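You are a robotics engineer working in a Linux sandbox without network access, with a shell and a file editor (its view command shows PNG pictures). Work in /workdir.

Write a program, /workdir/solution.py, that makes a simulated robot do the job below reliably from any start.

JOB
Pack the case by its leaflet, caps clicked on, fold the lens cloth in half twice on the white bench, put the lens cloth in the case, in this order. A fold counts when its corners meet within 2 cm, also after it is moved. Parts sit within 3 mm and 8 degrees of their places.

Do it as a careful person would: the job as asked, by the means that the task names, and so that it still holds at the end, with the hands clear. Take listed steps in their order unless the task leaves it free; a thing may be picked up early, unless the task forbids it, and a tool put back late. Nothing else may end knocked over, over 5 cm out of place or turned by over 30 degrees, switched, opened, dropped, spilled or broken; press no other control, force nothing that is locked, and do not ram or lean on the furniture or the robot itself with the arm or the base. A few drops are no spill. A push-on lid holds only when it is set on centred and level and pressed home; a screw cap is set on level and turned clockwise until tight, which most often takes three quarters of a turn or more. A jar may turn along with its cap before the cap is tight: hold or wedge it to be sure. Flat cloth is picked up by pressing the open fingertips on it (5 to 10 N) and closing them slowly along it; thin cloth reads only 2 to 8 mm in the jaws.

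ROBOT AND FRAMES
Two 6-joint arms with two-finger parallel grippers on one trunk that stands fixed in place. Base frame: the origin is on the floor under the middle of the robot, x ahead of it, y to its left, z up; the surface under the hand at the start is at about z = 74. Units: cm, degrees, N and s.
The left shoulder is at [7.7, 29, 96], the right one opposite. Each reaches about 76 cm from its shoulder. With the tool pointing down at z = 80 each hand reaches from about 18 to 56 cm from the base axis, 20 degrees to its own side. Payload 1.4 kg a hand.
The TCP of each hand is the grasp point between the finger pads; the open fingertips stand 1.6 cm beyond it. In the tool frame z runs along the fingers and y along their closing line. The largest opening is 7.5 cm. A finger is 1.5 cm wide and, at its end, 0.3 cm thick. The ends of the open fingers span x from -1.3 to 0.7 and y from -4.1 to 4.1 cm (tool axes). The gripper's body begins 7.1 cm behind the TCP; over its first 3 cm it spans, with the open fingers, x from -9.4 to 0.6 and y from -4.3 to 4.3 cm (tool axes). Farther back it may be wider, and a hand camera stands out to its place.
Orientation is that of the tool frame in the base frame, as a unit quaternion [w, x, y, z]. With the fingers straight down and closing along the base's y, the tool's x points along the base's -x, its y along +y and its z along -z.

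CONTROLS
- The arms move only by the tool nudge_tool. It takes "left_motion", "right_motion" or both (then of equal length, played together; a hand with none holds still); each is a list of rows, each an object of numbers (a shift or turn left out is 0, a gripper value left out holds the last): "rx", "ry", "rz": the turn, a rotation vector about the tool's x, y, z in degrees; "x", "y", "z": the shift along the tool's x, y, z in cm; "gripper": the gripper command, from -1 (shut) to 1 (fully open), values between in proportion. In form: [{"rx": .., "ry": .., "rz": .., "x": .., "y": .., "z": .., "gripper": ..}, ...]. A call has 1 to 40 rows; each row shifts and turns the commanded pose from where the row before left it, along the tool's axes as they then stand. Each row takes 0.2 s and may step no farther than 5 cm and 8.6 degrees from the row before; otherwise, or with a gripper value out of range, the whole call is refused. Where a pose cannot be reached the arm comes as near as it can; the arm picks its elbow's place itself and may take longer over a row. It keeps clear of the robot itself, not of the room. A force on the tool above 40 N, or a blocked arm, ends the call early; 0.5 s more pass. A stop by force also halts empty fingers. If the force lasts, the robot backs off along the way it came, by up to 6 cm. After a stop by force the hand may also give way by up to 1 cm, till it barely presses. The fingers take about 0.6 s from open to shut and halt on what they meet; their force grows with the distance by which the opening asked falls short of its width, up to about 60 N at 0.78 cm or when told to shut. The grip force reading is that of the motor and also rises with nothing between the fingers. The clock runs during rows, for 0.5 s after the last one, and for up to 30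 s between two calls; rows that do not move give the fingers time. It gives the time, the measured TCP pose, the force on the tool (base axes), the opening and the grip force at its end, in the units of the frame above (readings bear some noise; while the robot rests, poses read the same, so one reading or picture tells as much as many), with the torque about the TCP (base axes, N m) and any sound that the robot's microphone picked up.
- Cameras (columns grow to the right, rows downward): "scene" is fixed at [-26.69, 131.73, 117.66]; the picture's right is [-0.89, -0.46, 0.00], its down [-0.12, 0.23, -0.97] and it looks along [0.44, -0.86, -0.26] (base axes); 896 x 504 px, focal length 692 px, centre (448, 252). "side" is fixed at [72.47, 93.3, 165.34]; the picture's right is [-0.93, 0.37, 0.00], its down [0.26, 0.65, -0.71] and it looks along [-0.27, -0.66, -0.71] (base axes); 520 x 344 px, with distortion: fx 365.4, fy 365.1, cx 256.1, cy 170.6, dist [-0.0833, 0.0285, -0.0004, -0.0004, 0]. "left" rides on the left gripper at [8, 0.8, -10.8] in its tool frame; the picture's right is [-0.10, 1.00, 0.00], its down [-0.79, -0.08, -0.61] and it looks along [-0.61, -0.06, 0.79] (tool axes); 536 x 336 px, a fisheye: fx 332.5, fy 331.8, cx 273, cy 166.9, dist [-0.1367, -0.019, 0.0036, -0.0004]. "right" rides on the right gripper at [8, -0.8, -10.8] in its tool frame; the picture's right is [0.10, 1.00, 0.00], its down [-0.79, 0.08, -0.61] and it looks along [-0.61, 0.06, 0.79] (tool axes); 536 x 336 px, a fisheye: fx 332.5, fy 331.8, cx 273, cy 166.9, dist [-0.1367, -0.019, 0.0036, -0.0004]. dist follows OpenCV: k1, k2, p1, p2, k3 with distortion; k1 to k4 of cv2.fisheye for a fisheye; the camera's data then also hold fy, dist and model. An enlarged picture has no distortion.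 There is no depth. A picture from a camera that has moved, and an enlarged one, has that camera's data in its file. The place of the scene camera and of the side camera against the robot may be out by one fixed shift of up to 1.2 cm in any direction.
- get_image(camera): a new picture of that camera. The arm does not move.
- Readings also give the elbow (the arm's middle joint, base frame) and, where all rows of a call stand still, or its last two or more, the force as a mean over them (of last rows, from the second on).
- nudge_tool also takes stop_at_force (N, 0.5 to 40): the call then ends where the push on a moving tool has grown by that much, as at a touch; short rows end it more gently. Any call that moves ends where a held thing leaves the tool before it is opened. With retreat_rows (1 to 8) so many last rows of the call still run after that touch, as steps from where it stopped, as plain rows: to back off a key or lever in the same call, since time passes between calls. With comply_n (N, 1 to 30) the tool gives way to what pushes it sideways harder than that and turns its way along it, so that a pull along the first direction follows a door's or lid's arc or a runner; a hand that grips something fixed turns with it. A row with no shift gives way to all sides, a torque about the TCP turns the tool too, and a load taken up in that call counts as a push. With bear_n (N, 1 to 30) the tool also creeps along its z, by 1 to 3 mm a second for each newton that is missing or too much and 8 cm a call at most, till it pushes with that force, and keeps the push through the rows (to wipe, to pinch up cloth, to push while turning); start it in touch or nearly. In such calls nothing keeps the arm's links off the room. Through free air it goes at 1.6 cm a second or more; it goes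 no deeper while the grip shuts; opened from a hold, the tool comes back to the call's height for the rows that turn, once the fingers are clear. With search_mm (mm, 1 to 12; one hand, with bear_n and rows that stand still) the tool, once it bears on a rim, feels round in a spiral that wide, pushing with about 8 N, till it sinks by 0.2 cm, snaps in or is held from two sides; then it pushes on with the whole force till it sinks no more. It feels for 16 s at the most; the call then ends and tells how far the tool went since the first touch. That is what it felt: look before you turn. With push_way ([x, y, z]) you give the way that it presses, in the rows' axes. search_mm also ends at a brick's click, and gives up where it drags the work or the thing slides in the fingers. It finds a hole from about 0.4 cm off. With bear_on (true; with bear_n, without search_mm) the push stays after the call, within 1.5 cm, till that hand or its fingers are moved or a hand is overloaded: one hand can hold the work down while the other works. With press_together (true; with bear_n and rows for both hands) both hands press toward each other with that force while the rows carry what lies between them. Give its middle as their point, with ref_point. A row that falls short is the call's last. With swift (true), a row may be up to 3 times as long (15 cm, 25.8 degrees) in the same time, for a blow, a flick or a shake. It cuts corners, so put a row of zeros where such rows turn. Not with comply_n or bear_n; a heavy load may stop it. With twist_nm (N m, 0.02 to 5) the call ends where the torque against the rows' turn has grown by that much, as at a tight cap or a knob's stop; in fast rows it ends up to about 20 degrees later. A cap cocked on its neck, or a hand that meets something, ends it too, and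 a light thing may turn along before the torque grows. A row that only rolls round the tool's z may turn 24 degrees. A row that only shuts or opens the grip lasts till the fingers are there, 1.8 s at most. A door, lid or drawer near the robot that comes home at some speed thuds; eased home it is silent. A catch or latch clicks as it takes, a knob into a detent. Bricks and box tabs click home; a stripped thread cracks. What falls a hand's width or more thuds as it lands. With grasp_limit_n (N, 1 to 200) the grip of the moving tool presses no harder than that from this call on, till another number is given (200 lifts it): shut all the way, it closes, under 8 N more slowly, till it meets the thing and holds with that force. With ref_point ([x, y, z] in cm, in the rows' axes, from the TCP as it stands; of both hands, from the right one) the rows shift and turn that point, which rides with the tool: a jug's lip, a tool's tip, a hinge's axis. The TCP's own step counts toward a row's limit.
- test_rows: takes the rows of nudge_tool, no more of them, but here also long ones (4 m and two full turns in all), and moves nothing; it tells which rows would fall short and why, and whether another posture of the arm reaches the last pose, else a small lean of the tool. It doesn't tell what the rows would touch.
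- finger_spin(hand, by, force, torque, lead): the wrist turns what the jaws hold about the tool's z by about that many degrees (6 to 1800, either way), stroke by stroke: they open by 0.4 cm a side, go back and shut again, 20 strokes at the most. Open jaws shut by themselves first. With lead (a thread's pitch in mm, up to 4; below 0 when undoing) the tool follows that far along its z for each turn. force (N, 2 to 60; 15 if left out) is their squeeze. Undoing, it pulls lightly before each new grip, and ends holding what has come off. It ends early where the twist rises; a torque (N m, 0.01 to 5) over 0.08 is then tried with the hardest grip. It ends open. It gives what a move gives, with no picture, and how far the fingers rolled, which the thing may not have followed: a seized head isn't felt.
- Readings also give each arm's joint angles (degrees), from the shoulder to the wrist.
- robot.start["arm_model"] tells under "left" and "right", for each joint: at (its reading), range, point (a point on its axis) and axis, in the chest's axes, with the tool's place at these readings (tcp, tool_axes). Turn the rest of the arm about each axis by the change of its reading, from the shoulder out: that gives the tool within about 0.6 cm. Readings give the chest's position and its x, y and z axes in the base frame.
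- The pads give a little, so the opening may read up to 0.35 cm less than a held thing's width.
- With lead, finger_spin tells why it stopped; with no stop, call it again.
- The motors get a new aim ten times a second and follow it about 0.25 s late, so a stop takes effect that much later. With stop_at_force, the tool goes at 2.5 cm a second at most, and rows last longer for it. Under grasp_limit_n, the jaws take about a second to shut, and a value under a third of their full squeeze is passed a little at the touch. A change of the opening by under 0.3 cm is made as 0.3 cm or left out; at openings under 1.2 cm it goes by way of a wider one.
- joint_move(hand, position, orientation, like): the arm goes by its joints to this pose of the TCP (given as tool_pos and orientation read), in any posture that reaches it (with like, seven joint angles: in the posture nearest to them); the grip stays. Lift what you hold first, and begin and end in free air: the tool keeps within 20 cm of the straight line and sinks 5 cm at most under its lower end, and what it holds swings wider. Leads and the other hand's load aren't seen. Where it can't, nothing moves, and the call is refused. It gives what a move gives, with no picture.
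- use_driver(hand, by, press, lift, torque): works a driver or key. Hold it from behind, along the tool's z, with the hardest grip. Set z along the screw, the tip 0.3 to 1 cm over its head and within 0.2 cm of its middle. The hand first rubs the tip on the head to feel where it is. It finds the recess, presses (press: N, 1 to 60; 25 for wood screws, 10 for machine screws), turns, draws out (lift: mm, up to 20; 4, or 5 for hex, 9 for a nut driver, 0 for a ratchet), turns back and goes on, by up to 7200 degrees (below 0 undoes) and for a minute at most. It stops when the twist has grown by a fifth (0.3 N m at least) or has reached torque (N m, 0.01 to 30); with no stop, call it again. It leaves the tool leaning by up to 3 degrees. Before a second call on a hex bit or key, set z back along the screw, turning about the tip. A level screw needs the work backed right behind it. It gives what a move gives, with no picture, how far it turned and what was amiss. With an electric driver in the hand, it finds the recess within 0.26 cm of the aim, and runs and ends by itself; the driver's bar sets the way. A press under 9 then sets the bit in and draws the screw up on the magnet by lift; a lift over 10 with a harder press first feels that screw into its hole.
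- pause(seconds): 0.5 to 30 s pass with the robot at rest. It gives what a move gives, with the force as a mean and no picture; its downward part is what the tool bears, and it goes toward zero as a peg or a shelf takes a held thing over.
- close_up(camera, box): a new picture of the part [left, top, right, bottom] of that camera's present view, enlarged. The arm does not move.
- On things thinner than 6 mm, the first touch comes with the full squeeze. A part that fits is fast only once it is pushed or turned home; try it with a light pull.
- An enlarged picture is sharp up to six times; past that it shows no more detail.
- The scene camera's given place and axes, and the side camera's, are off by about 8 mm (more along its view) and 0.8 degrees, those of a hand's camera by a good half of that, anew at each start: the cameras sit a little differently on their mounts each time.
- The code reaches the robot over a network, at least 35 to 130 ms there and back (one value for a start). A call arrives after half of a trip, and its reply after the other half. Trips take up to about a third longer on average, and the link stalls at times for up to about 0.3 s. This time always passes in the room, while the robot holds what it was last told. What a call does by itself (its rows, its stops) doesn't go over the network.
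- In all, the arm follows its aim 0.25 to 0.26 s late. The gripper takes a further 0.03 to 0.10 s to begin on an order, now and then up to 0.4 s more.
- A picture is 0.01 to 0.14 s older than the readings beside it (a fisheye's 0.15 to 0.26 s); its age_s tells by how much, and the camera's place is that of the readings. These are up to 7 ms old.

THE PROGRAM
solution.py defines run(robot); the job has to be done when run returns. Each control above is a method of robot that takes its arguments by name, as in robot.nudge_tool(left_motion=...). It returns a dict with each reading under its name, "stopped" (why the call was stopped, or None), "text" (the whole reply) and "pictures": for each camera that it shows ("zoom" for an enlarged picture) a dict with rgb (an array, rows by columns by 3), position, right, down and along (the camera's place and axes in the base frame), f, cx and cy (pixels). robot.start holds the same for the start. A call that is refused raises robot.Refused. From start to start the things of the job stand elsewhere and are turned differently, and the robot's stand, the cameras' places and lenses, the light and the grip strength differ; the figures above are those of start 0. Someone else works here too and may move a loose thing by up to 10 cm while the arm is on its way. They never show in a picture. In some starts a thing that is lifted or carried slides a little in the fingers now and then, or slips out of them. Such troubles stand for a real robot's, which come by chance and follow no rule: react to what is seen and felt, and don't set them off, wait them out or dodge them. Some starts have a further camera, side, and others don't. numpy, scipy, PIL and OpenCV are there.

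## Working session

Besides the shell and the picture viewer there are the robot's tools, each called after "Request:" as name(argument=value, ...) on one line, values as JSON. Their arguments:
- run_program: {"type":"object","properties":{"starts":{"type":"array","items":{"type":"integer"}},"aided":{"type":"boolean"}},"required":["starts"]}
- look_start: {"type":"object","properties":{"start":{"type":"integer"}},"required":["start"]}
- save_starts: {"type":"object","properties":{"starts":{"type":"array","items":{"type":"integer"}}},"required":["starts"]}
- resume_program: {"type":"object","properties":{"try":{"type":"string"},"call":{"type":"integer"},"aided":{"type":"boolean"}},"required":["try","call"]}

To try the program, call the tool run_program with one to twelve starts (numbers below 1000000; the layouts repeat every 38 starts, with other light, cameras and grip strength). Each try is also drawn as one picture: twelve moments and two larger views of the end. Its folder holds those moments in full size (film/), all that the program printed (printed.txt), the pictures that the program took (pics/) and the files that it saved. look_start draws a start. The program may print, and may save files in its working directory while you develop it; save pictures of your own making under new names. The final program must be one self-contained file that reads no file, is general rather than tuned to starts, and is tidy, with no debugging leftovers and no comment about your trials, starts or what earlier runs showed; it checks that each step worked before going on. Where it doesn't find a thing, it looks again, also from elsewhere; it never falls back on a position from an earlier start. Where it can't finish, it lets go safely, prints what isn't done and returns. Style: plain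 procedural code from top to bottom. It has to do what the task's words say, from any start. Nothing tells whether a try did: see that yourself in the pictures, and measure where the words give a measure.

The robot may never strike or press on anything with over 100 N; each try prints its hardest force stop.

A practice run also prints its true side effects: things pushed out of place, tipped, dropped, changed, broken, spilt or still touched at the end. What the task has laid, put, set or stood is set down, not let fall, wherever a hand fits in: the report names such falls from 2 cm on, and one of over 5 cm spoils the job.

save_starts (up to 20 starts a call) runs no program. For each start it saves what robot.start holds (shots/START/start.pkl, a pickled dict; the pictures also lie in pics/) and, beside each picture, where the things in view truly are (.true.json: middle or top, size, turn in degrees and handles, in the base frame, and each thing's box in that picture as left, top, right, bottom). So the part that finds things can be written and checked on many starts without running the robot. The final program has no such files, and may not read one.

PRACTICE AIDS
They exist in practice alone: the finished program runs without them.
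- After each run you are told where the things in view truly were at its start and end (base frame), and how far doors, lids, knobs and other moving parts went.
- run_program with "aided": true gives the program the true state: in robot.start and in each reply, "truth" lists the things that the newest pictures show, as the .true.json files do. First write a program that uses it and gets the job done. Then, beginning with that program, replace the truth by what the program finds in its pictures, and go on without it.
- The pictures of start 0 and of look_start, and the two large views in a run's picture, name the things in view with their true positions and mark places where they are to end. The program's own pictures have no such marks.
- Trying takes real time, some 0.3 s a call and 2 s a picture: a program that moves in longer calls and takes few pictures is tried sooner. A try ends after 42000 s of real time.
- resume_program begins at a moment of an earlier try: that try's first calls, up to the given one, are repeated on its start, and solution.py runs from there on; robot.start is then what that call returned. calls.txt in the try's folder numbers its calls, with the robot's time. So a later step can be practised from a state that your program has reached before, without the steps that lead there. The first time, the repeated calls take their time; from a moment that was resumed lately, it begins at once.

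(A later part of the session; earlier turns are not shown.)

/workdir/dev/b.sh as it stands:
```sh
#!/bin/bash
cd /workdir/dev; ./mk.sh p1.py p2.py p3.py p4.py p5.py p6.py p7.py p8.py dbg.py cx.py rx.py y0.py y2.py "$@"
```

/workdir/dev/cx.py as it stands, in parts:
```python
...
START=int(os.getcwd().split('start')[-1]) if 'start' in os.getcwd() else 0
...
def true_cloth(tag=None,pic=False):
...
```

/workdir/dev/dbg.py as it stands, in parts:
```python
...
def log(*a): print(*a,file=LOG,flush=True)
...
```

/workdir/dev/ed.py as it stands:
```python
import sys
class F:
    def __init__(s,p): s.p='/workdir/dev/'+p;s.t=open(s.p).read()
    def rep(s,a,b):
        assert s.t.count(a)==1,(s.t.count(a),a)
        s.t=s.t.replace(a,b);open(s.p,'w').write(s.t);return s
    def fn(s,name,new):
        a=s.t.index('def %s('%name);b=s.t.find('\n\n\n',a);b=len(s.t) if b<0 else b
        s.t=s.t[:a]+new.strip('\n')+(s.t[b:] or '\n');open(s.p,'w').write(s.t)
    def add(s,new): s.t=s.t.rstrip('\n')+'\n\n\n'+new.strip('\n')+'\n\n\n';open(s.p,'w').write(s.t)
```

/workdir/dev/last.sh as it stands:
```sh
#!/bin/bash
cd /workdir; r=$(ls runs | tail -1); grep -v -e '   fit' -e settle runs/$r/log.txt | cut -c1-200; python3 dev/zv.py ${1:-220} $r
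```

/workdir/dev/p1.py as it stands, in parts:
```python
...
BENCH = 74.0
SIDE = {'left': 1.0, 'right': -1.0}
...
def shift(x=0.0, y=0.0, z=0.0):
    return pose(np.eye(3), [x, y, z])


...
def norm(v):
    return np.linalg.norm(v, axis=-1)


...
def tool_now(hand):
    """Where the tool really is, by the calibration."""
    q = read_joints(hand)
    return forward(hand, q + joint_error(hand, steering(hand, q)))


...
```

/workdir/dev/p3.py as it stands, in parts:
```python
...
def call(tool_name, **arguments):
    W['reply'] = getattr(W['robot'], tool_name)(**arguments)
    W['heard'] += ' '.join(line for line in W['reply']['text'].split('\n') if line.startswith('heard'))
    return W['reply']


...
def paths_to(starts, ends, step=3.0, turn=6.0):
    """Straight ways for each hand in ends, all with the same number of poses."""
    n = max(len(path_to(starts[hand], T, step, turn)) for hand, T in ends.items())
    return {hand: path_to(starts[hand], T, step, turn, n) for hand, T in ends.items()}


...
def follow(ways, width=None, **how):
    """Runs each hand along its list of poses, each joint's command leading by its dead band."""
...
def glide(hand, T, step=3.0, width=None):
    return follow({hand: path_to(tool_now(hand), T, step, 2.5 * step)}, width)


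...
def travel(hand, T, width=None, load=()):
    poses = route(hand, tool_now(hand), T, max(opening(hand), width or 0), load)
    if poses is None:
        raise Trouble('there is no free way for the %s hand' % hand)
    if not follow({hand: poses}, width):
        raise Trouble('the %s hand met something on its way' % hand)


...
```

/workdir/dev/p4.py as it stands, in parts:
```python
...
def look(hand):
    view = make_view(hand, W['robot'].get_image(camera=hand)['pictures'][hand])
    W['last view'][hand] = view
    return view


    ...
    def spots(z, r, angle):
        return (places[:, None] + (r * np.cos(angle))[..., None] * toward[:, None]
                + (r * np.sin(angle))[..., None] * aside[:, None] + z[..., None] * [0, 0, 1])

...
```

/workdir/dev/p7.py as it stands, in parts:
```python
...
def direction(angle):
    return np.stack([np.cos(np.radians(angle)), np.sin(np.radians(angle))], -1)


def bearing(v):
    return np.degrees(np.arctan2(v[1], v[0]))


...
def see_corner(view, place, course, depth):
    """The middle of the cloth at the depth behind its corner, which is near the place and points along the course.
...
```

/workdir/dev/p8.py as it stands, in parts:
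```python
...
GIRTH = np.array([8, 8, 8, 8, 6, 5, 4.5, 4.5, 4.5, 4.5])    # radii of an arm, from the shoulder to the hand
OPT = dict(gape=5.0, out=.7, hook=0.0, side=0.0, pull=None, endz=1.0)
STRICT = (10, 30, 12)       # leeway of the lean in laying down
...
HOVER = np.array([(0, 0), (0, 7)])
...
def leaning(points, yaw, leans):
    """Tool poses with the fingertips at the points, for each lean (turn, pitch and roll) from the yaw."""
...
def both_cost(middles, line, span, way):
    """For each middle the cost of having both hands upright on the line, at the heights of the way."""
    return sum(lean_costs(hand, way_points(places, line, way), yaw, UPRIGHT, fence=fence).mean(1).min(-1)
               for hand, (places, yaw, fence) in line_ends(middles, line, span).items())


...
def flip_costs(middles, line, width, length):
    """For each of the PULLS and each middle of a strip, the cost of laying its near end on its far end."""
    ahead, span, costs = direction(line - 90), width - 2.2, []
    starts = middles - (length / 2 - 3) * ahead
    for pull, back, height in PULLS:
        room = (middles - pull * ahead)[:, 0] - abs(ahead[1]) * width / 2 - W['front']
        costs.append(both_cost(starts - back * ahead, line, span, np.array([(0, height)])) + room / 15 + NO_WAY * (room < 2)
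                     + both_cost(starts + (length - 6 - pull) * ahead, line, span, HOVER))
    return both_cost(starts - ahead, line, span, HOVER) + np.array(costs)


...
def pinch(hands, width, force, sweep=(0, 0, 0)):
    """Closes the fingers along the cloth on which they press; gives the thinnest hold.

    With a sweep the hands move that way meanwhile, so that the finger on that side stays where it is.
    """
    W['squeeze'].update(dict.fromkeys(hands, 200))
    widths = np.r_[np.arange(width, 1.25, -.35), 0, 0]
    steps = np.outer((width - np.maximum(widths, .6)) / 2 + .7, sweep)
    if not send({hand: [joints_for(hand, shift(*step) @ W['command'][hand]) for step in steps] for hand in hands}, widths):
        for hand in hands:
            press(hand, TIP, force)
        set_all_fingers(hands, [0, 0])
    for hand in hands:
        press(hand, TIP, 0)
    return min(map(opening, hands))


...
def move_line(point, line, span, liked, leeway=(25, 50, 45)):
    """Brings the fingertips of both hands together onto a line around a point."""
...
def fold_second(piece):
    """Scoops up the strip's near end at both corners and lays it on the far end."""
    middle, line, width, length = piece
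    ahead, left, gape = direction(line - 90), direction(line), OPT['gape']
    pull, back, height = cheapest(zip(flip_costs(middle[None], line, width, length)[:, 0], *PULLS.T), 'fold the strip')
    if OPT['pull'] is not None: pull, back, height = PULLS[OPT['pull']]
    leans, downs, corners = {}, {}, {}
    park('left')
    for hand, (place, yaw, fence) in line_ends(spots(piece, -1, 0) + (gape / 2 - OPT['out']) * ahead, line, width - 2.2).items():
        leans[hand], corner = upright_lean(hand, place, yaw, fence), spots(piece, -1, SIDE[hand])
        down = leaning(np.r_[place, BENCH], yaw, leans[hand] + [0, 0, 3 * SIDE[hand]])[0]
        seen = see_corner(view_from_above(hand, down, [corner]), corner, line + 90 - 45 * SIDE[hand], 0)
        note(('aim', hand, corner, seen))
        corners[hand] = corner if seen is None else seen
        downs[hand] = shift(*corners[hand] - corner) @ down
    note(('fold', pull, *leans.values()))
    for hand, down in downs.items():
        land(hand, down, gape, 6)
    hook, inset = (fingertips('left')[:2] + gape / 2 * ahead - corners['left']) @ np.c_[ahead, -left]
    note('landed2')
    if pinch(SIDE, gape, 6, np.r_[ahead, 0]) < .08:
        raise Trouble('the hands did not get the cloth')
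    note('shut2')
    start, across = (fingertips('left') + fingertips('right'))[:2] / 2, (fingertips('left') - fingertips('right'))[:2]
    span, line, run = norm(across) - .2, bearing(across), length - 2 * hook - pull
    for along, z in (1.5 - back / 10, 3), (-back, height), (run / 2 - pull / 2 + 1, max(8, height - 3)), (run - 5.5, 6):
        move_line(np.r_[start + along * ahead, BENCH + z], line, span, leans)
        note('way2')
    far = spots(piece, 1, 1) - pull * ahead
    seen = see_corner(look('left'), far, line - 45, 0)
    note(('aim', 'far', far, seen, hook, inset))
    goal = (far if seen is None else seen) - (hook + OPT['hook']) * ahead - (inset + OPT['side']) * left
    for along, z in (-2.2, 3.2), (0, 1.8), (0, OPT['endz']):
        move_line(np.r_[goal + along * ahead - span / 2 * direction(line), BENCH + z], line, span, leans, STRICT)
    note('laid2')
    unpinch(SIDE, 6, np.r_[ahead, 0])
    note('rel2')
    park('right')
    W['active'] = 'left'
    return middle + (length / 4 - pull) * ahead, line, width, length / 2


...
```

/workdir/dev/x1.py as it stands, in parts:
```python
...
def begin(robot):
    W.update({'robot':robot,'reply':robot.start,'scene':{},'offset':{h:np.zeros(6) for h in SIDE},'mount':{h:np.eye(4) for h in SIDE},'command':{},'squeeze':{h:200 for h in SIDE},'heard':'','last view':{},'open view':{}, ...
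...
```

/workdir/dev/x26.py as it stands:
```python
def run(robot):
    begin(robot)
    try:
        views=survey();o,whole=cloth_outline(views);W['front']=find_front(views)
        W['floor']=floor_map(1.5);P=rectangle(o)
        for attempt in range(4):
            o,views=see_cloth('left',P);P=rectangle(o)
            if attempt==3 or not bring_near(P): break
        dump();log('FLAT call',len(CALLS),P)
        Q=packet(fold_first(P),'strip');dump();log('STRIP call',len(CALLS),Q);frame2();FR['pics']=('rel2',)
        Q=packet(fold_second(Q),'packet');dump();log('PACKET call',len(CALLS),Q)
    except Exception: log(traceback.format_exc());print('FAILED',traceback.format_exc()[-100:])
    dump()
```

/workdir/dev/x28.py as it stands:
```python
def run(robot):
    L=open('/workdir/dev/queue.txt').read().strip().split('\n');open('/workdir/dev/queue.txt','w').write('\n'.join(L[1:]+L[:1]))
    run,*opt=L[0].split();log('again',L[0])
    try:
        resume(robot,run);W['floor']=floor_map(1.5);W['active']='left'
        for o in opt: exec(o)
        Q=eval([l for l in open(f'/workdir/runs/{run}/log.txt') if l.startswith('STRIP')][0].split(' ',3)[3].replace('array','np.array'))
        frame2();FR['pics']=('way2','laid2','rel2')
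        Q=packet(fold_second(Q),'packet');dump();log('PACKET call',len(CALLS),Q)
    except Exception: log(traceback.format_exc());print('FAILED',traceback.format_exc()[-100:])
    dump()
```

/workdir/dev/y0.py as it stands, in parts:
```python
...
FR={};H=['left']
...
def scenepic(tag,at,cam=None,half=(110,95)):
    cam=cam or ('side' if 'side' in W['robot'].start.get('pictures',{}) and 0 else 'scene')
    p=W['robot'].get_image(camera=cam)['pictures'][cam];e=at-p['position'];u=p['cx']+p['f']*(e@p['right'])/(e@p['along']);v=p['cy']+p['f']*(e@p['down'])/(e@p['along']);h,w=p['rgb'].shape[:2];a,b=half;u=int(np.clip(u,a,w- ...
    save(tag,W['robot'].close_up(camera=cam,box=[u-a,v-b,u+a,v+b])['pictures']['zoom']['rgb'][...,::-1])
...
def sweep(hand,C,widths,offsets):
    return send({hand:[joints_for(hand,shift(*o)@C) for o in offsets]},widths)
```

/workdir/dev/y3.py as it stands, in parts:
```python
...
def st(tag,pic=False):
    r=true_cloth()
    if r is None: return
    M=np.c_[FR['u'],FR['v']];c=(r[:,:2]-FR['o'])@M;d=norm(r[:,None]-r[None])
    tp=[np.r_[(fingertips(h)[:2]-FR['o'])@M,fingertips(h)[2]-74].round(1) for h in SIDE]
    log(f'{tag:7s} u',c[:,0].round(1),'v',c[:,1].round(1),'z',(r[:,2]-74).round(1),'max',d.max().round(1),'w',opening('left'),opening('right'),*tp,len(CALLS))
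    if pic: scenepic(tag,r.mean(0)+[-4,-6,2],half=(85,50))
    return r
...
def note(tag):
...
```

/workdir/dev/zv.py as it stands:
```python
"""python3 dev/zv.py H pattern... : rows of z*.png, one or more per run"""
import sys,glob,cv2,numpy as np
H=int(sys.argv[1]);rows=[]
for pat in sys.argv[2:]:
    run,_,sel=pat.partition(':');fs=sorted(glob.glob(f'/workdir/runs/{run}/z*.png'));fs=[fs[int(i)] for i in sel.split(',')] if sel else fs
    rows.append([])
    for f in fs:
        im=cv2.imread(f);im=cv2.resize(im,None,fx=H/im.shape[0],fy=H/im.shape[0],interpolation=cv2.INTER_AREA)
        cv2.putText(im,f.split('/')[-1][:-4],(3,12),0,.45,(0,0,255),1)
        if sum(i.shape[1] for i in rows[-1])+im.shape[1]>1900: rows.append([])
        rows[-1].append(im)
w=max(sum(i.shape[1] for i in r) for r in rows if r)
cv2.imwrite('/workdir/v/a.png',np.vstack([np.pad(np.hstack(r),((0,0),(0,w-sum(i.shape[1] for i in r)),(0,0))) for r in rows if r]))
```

View /workdir/v/a.png

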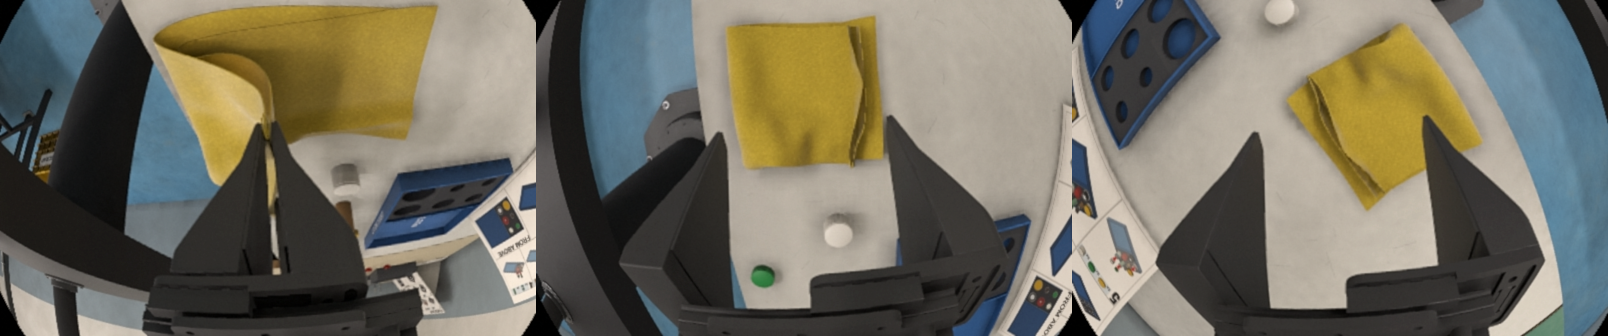

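```bash
cd /workdir/dev; cat p4.py
```

```text
# ---------------------------------------------------------------- finding things

FINGERTIPS = np.array([[.6, 3.98, 1.5], [.6, -3.98, 1.5]])
ON_BENCH = np.array([1.5, 1.5, .001, .001, .001, .001])     # how far the six coordinates of a standing part may be off
ANY_CASE = np.array([5, 5, 2, 5, 5, 8])
SAME_CASE = np.array([.2, .2, .15, .35, .35, .35])


def look(hand):
    view = make_view(hand, W['robot'].get_image(camera=hand)['pictures'][hand])
    W['last view'][hand] = view
    return view


def close_look(view, middle, radius):
    """An enlarged picture of a ball around the middle, taken from where the view was taken."""
    h, w = view['image'].shape[:2]
    half = min(view['f'][0] * radius / norm(middle - view['camera'][:3, 3]), h / 2 - 1)
    u, v = np.clip(project(view, middle), half, [w - half, h - half])
    box = [int(u - half), int(v - half), int(u + half), int(v + half)]
    return make_view(view['hand'], W['robot'].close_up(camera=view['hand'], box=box)['pictures']['zoom'], view['white'])


def usable(view, pixels):
    """Which pixels show the room rather than the hand."""
    if 'free' not in view:
        h, w = view['image'].shape[:2]
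        grid = np.mgrid[1:h + 2:3, 1:w + 2:3][::-1].transpose(1, 2, 0).astype(float)
        view['free'] = ~hidden_by_hand(view, rays(view, grid))
    cell = np.clip(pixels // 3, 0, np.array(view['free'].shape[::-1]) - 1).astype(int)
    return in_picture(view, pixels) & view['free'][cell[..., 1], cell[..., 0]]


def grid_points(xs, ys, z=BENCH):
    x, y = np.meshgrid(xs, ys, indexing='ij')
    return np.stack([x.ravel(), y.ravel(), np.full(x.size, z)], 1)


def search_case(view):
    """The place and turn at which the bay, the foam and the bench around them match best."""
    bay = grid_points(np.linspace(-8, 8, 4), np.linspace(-14, 1, 4), CASE_FLOOR)
    foam = grid_points([-8.7, -3.1, 3.1, 8.5], [4.3, 9.6, 15], FOAM_TOP)
    around = np.array([[x, y, 0] for x in (-12, 0, 12) for y in (-19, -7, 7, 19) if x or abs(y) > 9])
    colours = np.array([COLOUR['blue']] * len(bay) + [COLOUR['foam']] * len(foam) + [(1, 1, 1)] * len(around))
    places, best = grid_points(np.arange(32, 82, 1.2), np.arange(-55, 35, 1.2)), []
    for yaw in range(-30, 31, 10):
        pixels = project(view, places[:, None] + np.vstack([bay, foam, around]) @ rot([0, 0, yaw]).T)
        score = ((likeness(sample(view['image'], pixels), colours) - .4) * usable(view, pixels)).sum(1)
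        best.append((score.max() - abs(yaw) / 20, pose(rot([0, 0, yaw]), places[score.argmax()])))
    return max(best, key=lambda entry: entry[0])[1]


def see_case(view):
    """The case as this view shows it, with the weight matrix of that pose; None if it is not seen well."""
    for attempt in range(2):
        if attempt or 'case' in W['scene']:
            guess = search_case(view) if attempt else W['scene']['case']
            T, share, count, information = fit([view], 'case', guess, ANY_CASE, (3, 3, 2, 1, .5, .3, .15, .15))
            if share > .55 and count > 90:
                return T, information
    return None


def align(view):
    """Takes out what is left of the arm's error in this view, by the case's edges."""
    T, share, count, _ = fit([view], 'case', W['scene']['case'], SAME_CASE, (.8, .4, .2, .15))
    if share > .5 and count > 40:
        correction = W['scene']['case'] @ inv(T)
        view['tool'], view['camera'] = correction @ view['tool'], correction @ view['camera']


def see_fingertips(views):
    """Pixels of the two open fingertips: the ends of what stays dark in all of a hand's views."""
    bright = cv2.GaussianBlur(np.max([np.minimum(v['image'].max(2), .8) for v in views], 0), (0, 0), .6)
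    dark = cv2.resize(bright, None, fx=4, fy=4, interpolation=cv2.INTER_CUBIC) < .55
    labels = cv2.connectedComponents(dark.astype(np.uint8))[1]
    tips = []
    for tip in FINGERTIPS:
        u, v = (4 * project(views[0], apply(views[0]['tool'], tip + [0, tip[1] / 5, -3.5]))).astype(int)
        left = max(u - 200, 0)
        near = labels[v - 40:v + 40, left:u + 200]
        rows, columns = np.nonzero(labels[:, left:u + 200] == np.bincount(near[near > 0], minlength=1).argmax())
        tips.append([(left + columns[rows < rows.min() + 6].mean() + .5) / 4 - .5, rows.min() / 4 - .5])
    return np.array(tips)


def calibrate(sightings, tips):
    """Finds the joints' errors, the cameras' mounts and the case's place that best explain the sightings."""
    prior = np.r_[np.tile([.5, .8, 1, 4, 2.5, 2.5, 2, 1.2, .8, .6, .4, .6, .4, .4, .4], 2), 50, 50, 30]
    roots = [np.linalg.cholesky(np.linalg.inv(np.linalg.inv(information + 1e-6 * np.eye(6))
                                              + np.diag([.08] * 3 + [.2] * 3) ** 2)).T for _, _, information in sightings]
    first, home = W['scene']['case'], joints_for('left', tool([32, 13, 96]))

    def misfits(x):
        groups = []
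        for hand, part in zip(SIDE, x[:30].reshape(2, 15)):
            W['offset'][hand], W['drift'][hand], W['mount'][hand] = part[:6], part[6:9], twist(part[9:])
            near_home = forward(hand, home + part[:6])[:3, 3] + part[6:9] - forward(hand, home)[:3, 3]
            groups.append(np.r_[near_home / .6, 0, 0, 0])
        W['scene']['case'] = first @ twist(np.r_[x[30:32], 0, 0, 0, x[32]])
        for (view, seen, _), root in zip(sightings, roots):
            place_view(view)
            groups.append(root @ between(seen, inv(view['camera']) @ W['scene']['case']))
        for view, pixels in tips:
            place_view(view)
            groups.append(np.r_[(project(view, apply(view['tool'], FINGERTIPS)) - pixels).ravel() / 1.5, 0, 0])
        return np.array(groups)

    x = np.zeros(33)
    for turn in range(7 if tips else 3):
        r = misfits(x)
        J = np.stack([(misfits(x + d) - r) / .01 for d in .01 * np.eye(33)], -1).reshape(-1, 33)
        weight = np.repeat(1 / (1 + (turn > 1) * (r * r).sum(1) / 25), 6)
        x = x - np.linalg.solve(J.T @ (J * weight[:, None]) + np.diag(prior ** -2), J.T @ (weight * r.ravel()) + x / prior ** 2)
    return norm(misfits(x))


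def part_score(view, name, places):
    """How much the view looks like the part standing at each place, and how much of it is in sight there."""
    shape, (a, b, _), colours = SHAPE[name], bands(name), band_colours(name)
    eye = view['camera'][:3, 3] - places - [0, 0, shape[:, 0].max() / 2]
    toward, (up, out) = unit(eye * [1, 1, 0]), (unit(eye)[:, 2:], norm(unit(eye)[:, :2])[:, None])
    aside = toward[:, [1, 0, 2]] * [-1, 1, 1]

    def spots(z, r, angle):
        return (places[:, None] + (r * np.cos(angle))[..., None] * toward[:, None]
                + (r * np.sin(angle))[..., None] * aside[:, None] + z[..., None] * [0, 0, 1])

    z, r = (shape[1:] + shape[:-1]).T / 2
    area = norm(np.diff(shape, axis=0)) * r
    band = np.repeat(np.flatnonzero((area > .06 * area.sum()) & (a > -.5)), 3)
    angle = np.resize([-1, 0, 1], len(band)) * np.where(a[band] > .5, .8, 2.1)
    pixels = project(view, spots(z[band], r[band], angle))
    weight = area[band] * np.maximum(a[band] * np.cos(angle) * out + b[band] * up, 0) * np.where(a[band] > .5, 1, 1.8)
    free = weight * usable(view, pixels)
    inside = (likeness(sample(view['image'], pixels), colours[band]) * free).sum(1) / (free.sum(1) + 1e-6)

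    angle = np.arange(12) * np.pi / 6 + np.pi / 12
    rise, wide = -np.cos(angle) * out, np.hypot(np.cos(angle) * up, np.sin(angle))
    outer = (rise[..., None] * shape[:, 0] + wide[..., None] * shape[:, 1]).argmax(-1)
    rim = spots(shape[outer, 0], shape[outer, 1], np.arctan2(np.sin(angle), np.cos(angle) * up))
    normal = spots(rise, wide, np.arctan2(np.sin(angle), np.cos(angle) * up)) - places[:, None]
    pixels = project(view, rim + np.array([-.3, .3])[:, None, None, None] * normal)
    step = np.minimum(norm(np.diff(sample(view['image'], pixels), axis=0)[0]) / .25, 1)
    seen = usable(view, pixels).all(0)
    outline = (step * seen).sum(1) / (seen.sum(1) + 1e-6)
    return inside * outline, free.sum(1) / weight.sum(1) * seen.mean(1) * np.minimum(1, 35 / norm(eye)) ** 2


def combined_score(views, name, places):
    total, sight = np.zeros(len(places)), np.zeros(len(places))
    for view in views:
        near = usable(view, project(view, places + [0, 0, 1.5])) & (norm(places - view['camera'][:3, 3]) < 55)
        if near.any():
            score, share = part_score(view, name, places[near])
            total[near] += score * share
            sight[near] += share
    return total / (sight + .1)


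def bench_places(middle=None, radius=None):
    """Places where a loose part could stand: around the case, or within a radius of a point."""
    case = W['scene']['case']
    places = apply(case, grid_points(np.arange(-32, 13, .4), np.arange(-40, 45, .4), 0))
    free = (abs(apply(inv(case), places)[:, :2]) > CASE_HALF + 1).any(1) & (places[:, 0] > 14)
    return places[free if middle is None else free & (norm(places[:, :2] - middle[:2]) < radius)]


def find_parts(views, names, places):
    """Puts those of the parts into the scene that the views show standing at one of the places."""
    for name in names:
        W['scene'].pop(name, None)
    scores = {name: combined_score(views, name, places) for name in names}
    while scores and len(places):
        for other, T in W['scene'].items():
            for name in scores if other in SHAPE else ():
                scores[name][norm(places[:, :2] - T[:2, 3]) < SHAPE[other][0, 1] + SHAPE[name][0, 1] - .3] = 0
        name = max(scores, key=lambda n: scores[n].max())
        score = scores.pop(name)
        if score.max() > .3:
            W['scene'][name] = fit(views, name, shift(*places[score.argmax()]), ON_BENCH, (.5, .3, .15))[0]


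def best_view(hands, targets, need):
    """The hand and pose that show most of what is still needed at the target points, and what they show of each."""
    best, middle = (0, None, None, None), np.average(targets, axis=0, weights=need + 1e-6)
    spots = [np.r_[middle[:2] + (x, y), z] for x in (-20, -10, 0, 10) for y in range(-30, 31, 10) for z in (92, 100)]
    poses = np.array([tool(p, yaw, pitch) for p in spots for yaw in range(-90, 91, 30) for pitch in (-35, -20, -5, 10)])
    for hand in hands:
        view = W['open view'][hand]
        fine = poses[(joint_room(hand, poses) > 4) & (poses[:, 1, 3] * SIDE[hand] > -22)]
        cloud = placed_points(fine, hand_points(FULL_OPEN)[::3])
        fine = fine[(cloud[..., 2] > floor_under(cloud, 3) + 3).all(1)]
        if len(fine):
            local = np.einsum('nji,nkj->nki', fine[:, :3, :3], targets - fine[:, None, :3, 3])
            sight = (fine @ inv(view['tool']) @ view['camera'])[:, None, :3, 3] - targets
            worth = (usable(view, project(view, apply(view['tool'], local))) * np.minimum(1, 33 / norm(sight)) ** 2
                     * np.minimum(1, unit(sight)[..., 2] / .75) ** 2)
            i = (worth @ need).argmax()
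            best = max(best, (worth[i] @ need, hand, fine[i], worth[i]), key=lambda entry: entry[0])
    if best[1] is None:
        raise Trouble('no hand can look at the place')
    return best[1:]


def use(hand):
    """Gets the other hand out of the way."""
    if W['active'] not in (None, hand):
        park(W['active'])
    W['active'] = hand


def survey():
    """Looks over the bench, calibrates both arms on the case and finds the parts."""
    sightings, views = [], []

    def sight(hand, T):
        travel(hand, T, FULL_OPEN)
        view = W['open view'][hand] = look(hand)
        views.append(view)
        seen = see_case(view)
        if seen:
            W['scene'].setdefault('case', pose(rot([0, 0, np.degrees(seen[0][1, 0])]), [*seen[0][:2, 3], BENCH]))
            sightings.append((view, inv(view['camera']) @ seen[0], seen[1]))
            calibrate(sightings, [])
        return seen

    for hand in SIDE:
        anchor(hand, tool([28, 20 * SIDE[hand], 101]))
    park('left')
    for hand in ('right', 'left'):
        use(hand)
        s = SIDE[hand]
        for y, yaw in ((-22, 0), (-5, 30), (-38, -10)):
            if 'case' not in W['scene']:
                sight(hand, tool([31, y, 97], yaw, 3))
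        if 'case' not in W['scene']:
            raise Trouble('the case is not in sight')
        case = W['scene']['case']
        for x, y, yaw, pitch in (((-18, -8, 15, 12), (-11, 9, 45, 20), (-10, 9, -20, 20), (-15, 6, 20, 33)) if s < 0 else
                                 ((-20, 22, -30, 12), (-12, 15, -70, 20), (-12, 15, -5, 20), (-15, 15, -30, 33))):
            for T in (case @ tool([x - back, y, 14.5], yaw, pitch) for back in (0, 4, 8)):
                if joint_room(hand, T) > 3 and route(hand, tool_now(hand), T, FULL_OPEN):
                    sight(hand, T)
                    break
        targets = apply(case, grid_points(np.arange(-31, 9, 3), np.arange(-40, 41, 4), 2))
        targets = targets[(abs(apply(inv(case), targets)[:, :2]) > CASE_HALF).any(1)]
        need = np.where(s * (targets[:, 1] - case[1, 3]) > -10, 1.0, .2)
        for _ in range(3):
            _, T, worth = best_view([hand], targets, need)
            sight(hand, T)
            need = need * (1 - .8 * worth)
    calibrate(sightings, [(W['open view'][h], see_fingertips([v for v in views if v['hand'] == h])) for h in SIDE])
    for view in views:
        place_view(view)
        align(view)
    find_parts(views, list(SHAPE), bench_places())
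    return views
```

```bash
cd /workdir/dev; python3 - <<'EOF'
from ed import *
f=F('p8.py')
a=f.t.index("    for along, z in (1.5 - back / 10, 3)");b=f.t.index("    note('rel2')")
f.rep(f.t[a:b],'''    for along, z in (1.5 - back / 10, 3), (-back, height), (run / 2 - pull / 2 + 1, max(8, height - 3)):
        move_line(np.r_[start + along * ahead, BENCH + z], line, span, leans)
    note('way2')
    far = spots(piece, 1, 1) - pull * ahead
    for along, z in (-5.5, 5.5), (-2.5, 3), (0, 1.8), (0, OPT['endz']):
        goal = far + (along - hook - OPT['hook']) * ahead - (inset + OPT['side']) * left
        move_line(np.r_[goal - span / 2 * direction(line), BENCH + z], line, span, leans, STRICT)
        seen = see_corner(look('left'), far, line - 45, 0) if along else None
        note(('aim', 'far', far, seen, hook, inset))
        far = far if seen is None else seen
    note('laid2')
    unpinch(SIDE, 6, np.r_[ahead, 0])
''')
f.fn('unpinch','''
def unpinch(hands, width, sweep=np.zeros(3)):
    """Opens the fingers and lifts them off.

    With a sweep only the finger on that side opens, and the other one then strokes the cloth flat that way.
    """
    widths = np.minimum(np.arange(1.3, width + (2 * OPT['stroke'] if sweep.any() else 1), .6), width)
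    steps = np.outer(.65 + .3 * np.arange(len(widths)), sweep)
    follow({hand: [shift(*step) @ tool_now(hand) for step in steps] for hand in hands}, widths)
    note('stroked2')
    follow(paths_to({hand: tool_now(hand) for hand in hands}, {hand: shift(z=6) @ tool_now(hand) for hand in hands}, 1))
''')
f.rep("endz=1.0)","endz=.8, stroke=5)")
F('x28.py').rep("('way2','laid2','rel2')","('laid2','stroked2','rel2')")
F('y3.py').rep("    r=true_cloth()\n    if r is None: return\n    M=","    r=true_cloth() if 'o' in FR else None\n    if r is None: return\n    M=")
EOF
./b.sh y3.py x28.py; cat queue.txt
```

```text
056_start46 OPT['pull']=4
```

Request:
resume_program(try="056_start46", call=106, aided=true)

```text
start 46: the program ran to its end; ended at 274 s after 47 calls; force stops 0; side effects: ck cloth is still touched; picture: runs/067_start46/film.png
truly, at the start (base frame, cm): polish tin middle [41.1, -10.8, 75.6], turned -3.0 degrees; eye loupe middle [34.8, -17.7, 75.8], turned 104.0 degrees; lens brush middle [42.3, -1.6, 77.8], turned 65.0 degrees; dust blower middle [47.3, -39.2, 78.6], turned 63.0 degrees; swab tube middle [33.3, -25.3, 77.5], turned -130.0 degrees; lens cleaner middle [42.4, -24.7, 78.1], turned -38.0 degrees; cleaner cap middle [41.7, 9.1, 75.3], turned -91.0 degrees; swab cap middle [32.6, 3.0, 74.7], turned 162.0 degrees; polish cap middle [43.9, -18.2, 74.6], turned 85.0 degrees; lens cloth middle [54.9, 33.3, 74.0], its own corners [[37.9, 45.0, 74.1], [43.1, 17.3, 74.1], [71.0, 22.0, 74.1], [65.9, 49.7, 74.1]], 100% lying open; white bench top [64.0, 8.5, 74.0], turned -90.0 degrees; case top [58.0, -15.9, 74.5], turned -90.0 degrees; blue case middle [58.0, -9.5, 75.2], turned -90.0 degrees
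truly, at the end (base frame, cm): polish tin middle [41.1, -10.8, 75.6], turned -3.0 degrees; eye loupe middle [38.0, -23.2, 75.8], turned 106.0 degrees; lens brush middle [42.3, -1.6, 77.8], turned 65.0 degrees; dust blower middle [47.3, -39.2, 78.6], turned 63.0 degrees; swab tube middle [33.3, -25.3, 77.5], turned -130.0 degrees; lens cleaner middle [42.4, -24.7, 78.1], turned -38.0 degrees; cleaner cap middle [41.7, 9.1, 75.3], turned -91.0 degrees; swab cap middle [32.6, 3.0, 74.7], turned 162.0 degrees; polish cap middle [43.9, -18.2, 74.6], turned 85.0 degrees; lens cloth middle [40.3, 24.0, 74.5], its own corners [[47.7, 30.7, 74.2], [46.4, 30.4, 75.6], [45.7, 30.7, 75.6], [47.2, 29.9, 74.1]], 27% lying open; white bench top [64.0, 8.5, 74.0], turned -90.0 degrees; case top [58.0, -15.9, 74.5], turned -90.0 degrees; blue case middle [58.0, -9.5, 75.2], turned -90.0 degrees; leaflet middle [82.6, 0.2, 87.3], turned -95.0 degrees
rel2 u [ 0.9 -0.3 -1.1  0.5] v [ 0.3 -0.   0.3 -0.5] max 2.4
FAILED is no free way for the %s hand' % hand)
<run_path>.Trouble: there is no free way for the right hand
```

```bash
cd /workdir; dev/last.sh 220 | tail -n +11
```

```text
shut2   u [28.2  3.   2.9 27.7] v [ 0.3 -0.  -0.  -0.4] z [0.2 0.4 0.1 0.1] max 25.3 w 0.51 0.47 [ 2.9 -0.7 -0.3] [  3.1 -11.4   0.3] 22
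way2    u [15.2  0.5  0.6 15. ] v [ 2.1 -0.3 -0.3  1.3] z [ 0.2 10.4 10.   0.1] max 18.0 w 0.23 0.43 [ 0.5 -0.9  9.7] [  0.6 -11.7   9.3] 25
aim far [46.75 30.  ] None 3.961826058920991 1.0266678892348258
aim far [46.75 30.  ] [46.64 31.45] 3.961826058920991 1.0266678892348258
aim far [46.64 31.45] None 3.961826058920991 1.0266678892348258
aim far [46.64 31.45] None 3.961826058920991 1.0266678892348258
laid2   u [15.6 11.1 11.1 15.2] v [2.1 1.7 1.6 1.2] z [0.1 1.6 1.3 0.1] max 4.8 w 0.23 0.43 [10.9  1.2  0.9] [10.9 -9.1  0.8] 31
stroked2 u [15.7 14.3 13.5 15.2] v [2.1 1.9 2.1 1.2] z [0.1 1.6 1.6 0.1] max 2.7 w 6.01 5.97 [18.7  1.4  0.8] [14.2 -9.5  0. ] 32
rel2    u [15.8 14.5 13.8 15.3] v [1.6 1.3 1.6 0.8] z [0.2 1.6 1.6 0.1] max 2.4 w 6.01 6.01 [18.4  1.4  6.4] [ 11.7 -11.9   0.7] 33
Traceback (most recent call last):
  File "solution.py", line 1893, in run
    Q=packet(fold_second(Q),'packet');dump();log('PACKET call',len(CALLS),Q)
             ~~~~~~~~~~~^^^
  File "solution.py", line 1671, in fold_second
    park('right')
    ~~~~^^^^^^^^^
  File "solution.py", line 687, in park
    travel(hand, tool([24, 46 * SIDE[hand], 100], 35 * SIDE[hand], 0))
    ~~~~~~^^^^^^^^^^^^^^^^^^^^^^^^^^^^^^^^^^^^^^^^^^^^^^^^^^^^^^^^^^^^
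  File "solution.py", line 681, in travel
    raise Trouble('there is no free way for the %s hand' % hand)
<run_path>.Trouble: there is no free way for the right hand
```

View /workdir/v/a.png

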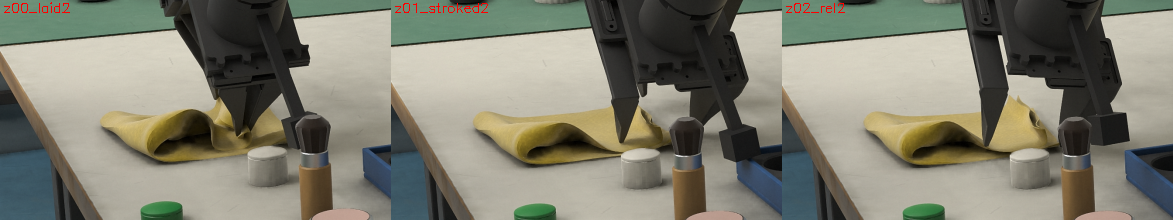

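```bash
cd /workdir/dev; python3 - <<'EOF'
from ed import *
f=F('p8.py')
f.rep("both_cost(starts + (length - 6 - pull) * ahead, line, span, HOVER))","both_cost(starts + (length - 1 - pull) * ahead, line, span, HOVER))")
f.rep("endz=.8, stroke=5)","endz=.8, stroke=4.5, squeeze=200, inl=1.1, open=4.5)")
f.rep("unpinch(SIDE, 6, np.r_[ahead, 0])","unpinch(SIDE, OPT['open'], np.r_[ahead, 0])")
f.rep("dict.fromkeys(hands, 200)","dict.fromkeys(hands, OPT['squeeze'] if np.any(sweep) else 200)")
f.rep("(gape / 2 - OPT['out']) * ahead, line, width - 2.2).items():","(gape / 2 - OPT['out']) * ahead - (OPT['inl'] - 1.1) / 2 * left, line, width - 1.1 - OPT['inl']).items():\n        if OPT['inl'] > 2: fence = fence[0], 3.5")
f=F('x26.py')
f.rep("    begin(robot)\n","    begin(robot);OPT.update(VAR[START%38]);log(VAR[START%38])\n")
f.rep("log('PACKET call',len(CALLS),Q)\n","log('PACKET call',len(CALLS),Q);diagnose(Q)\n")
f.add('''
VAR={4:dict(endz=.5),11:dict(gape=3.6),23:dict(gape=6.5,stroke=5.5),30:dict(squeeze=8),5:dict(inl=3.3),14:dict(gape=4.2,out=1.0)}
def diagnose(Q):
    h='left';u,v=FR['u'],FR['v'];call('pause',seconds=20);r=st('waited')
    if MOCK or r[1:3,2].max()<75 or norm(r[1]-r[0])>5: return
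    c=r[1:3,:2].mean(0);at=lambda a,b,z: leaning(np.r_[c+a*u+b*v,BENCH+z],bearing(u),(0,15,0))[0]
    for b in (-1.2,-12.5,-7):
        travel(h,at(-3,b,4),0);glide(h,at(-3,b,.5),.7);glide(h,at(1.5,b,.2),.4);st('on %d'%b);glide(h,at(1.5,b,5),1);st('off')
    scenepic('diag',r.mean(0)+[-4,-6,2],half=(85,50))
''')
EOF
./b.sh y3.py x26.py; timeout 550 python3 mock.py 23 | tail -5; tail -22 /tmp/mock/log.txt | cut -c1-150
```

```text
Traceback (most recent call last):
  File "/workdir/dev/mock.py", line 78, in <module>
    os.chdir('/workdir');R=Robot(int(lay));os.chdir('/tmp/mock');G={};exec(compile(src,'/workdir/solution.py','exec'),G);t0=time.time();G['run'](R)
                                                                                                                                        ~~~~~~~~^^^
  File "/workdir/solution.py", line 1887, in run
    begin(robot);OPT.update(VAR[START%38]);log(VAR[START%38])
                            ~~~^^^^^^^^^^
KeyError: 0
```

```bash
cd /workdir/dev; sed -i "s/VAR={4:/VAR={0:dict(inl=3.3),4:/" x26.py; ./b.sh y3.py x26.py; timeout 550 python3 mock.py 23 | tail -5; tail -12 /tmp/mock/log.txt | cut -c1-150
```

```text
fold 1 gap 28.4 28.3 shear -0.5 -0.5
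rel2 u [ 14.3 -13.8 -14.3  13.8] v [ 14.2  14.2 -14.2 -14.2] max 40.3
MOCK 23 done 78 calls 273 s sim 56 s real
shut2   u [28.6  0.5  0.  28.1] v [28.4 28.3  0.  -0. ] z [0.1 0.1 0.1 0.1] max 40.3 w 0.2 0.2 [ 5.4 24.3 -0. ] [-8.  23.1 -0. ] 93
way2    u [28.6  0.5  0.  28.1] v [28.4 28.3  0.  -0. ] z [0.1 0.1 0.1 0.1] max 40.3 w 0.2 0.2 [ 5.2 25.6  9.9] [-8.  24.4  9.9] 96
aim far [49.96 22.74] None 3.0393552034336913 2.7603661200955836
aim far [49.96 22.74] None 3.0393552034336913 2.7603661200955836
aim far [49.96 22.74] None 3.0393552034336913 2.7603661200955836
aim far [49.96 22.74] None 3.0393552034336913 2.7603661200955836
laid2   u [28.6  0.5  0.  28.1] v [28.4 28.3  0.  -0. ] z [0.1 0.1 0.1 0.1] max 40.3 w 0.2 0.2 [ 6.  16.4  0.7] [-7.2 15.2  0.7] 102
stroked2 u [28.6  0.5  0.  28.1] v [28.4 28.3  0.  -0. ] z [0.1 0.1 0.1 0.1] max 40.3 w 4.5 4.5 [6.7 9.8 0.6] [-6.6  8.6  0.5] 103
rel2    u [28.6  0.5  0.  28.1] v [28.4 28.3  0.  -0. ] z [0.1 0.1 0.1 0.1] max 40.3 w 4.5 4.5 [6.7 9.8 6.4] [-6.6  8.6  6.4] 104
packet rect [49.45 23.3 ] [74.74 18.33 27.65] 4
PACKET call 113 (array([41.97, 17.06]), np.float64(79.5552569668997), 13.949646949768066, 13.760775566101074)
waited  u [28.6  0.5  0.  28.1] v [28.4 28.3  0.  -0. ] z [0.1 0.1 0.1 0.1] max 40.3 w 7.5 4.5 [ 2.3 20.  16.8] [-63.9  21.   24.3] 114
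```

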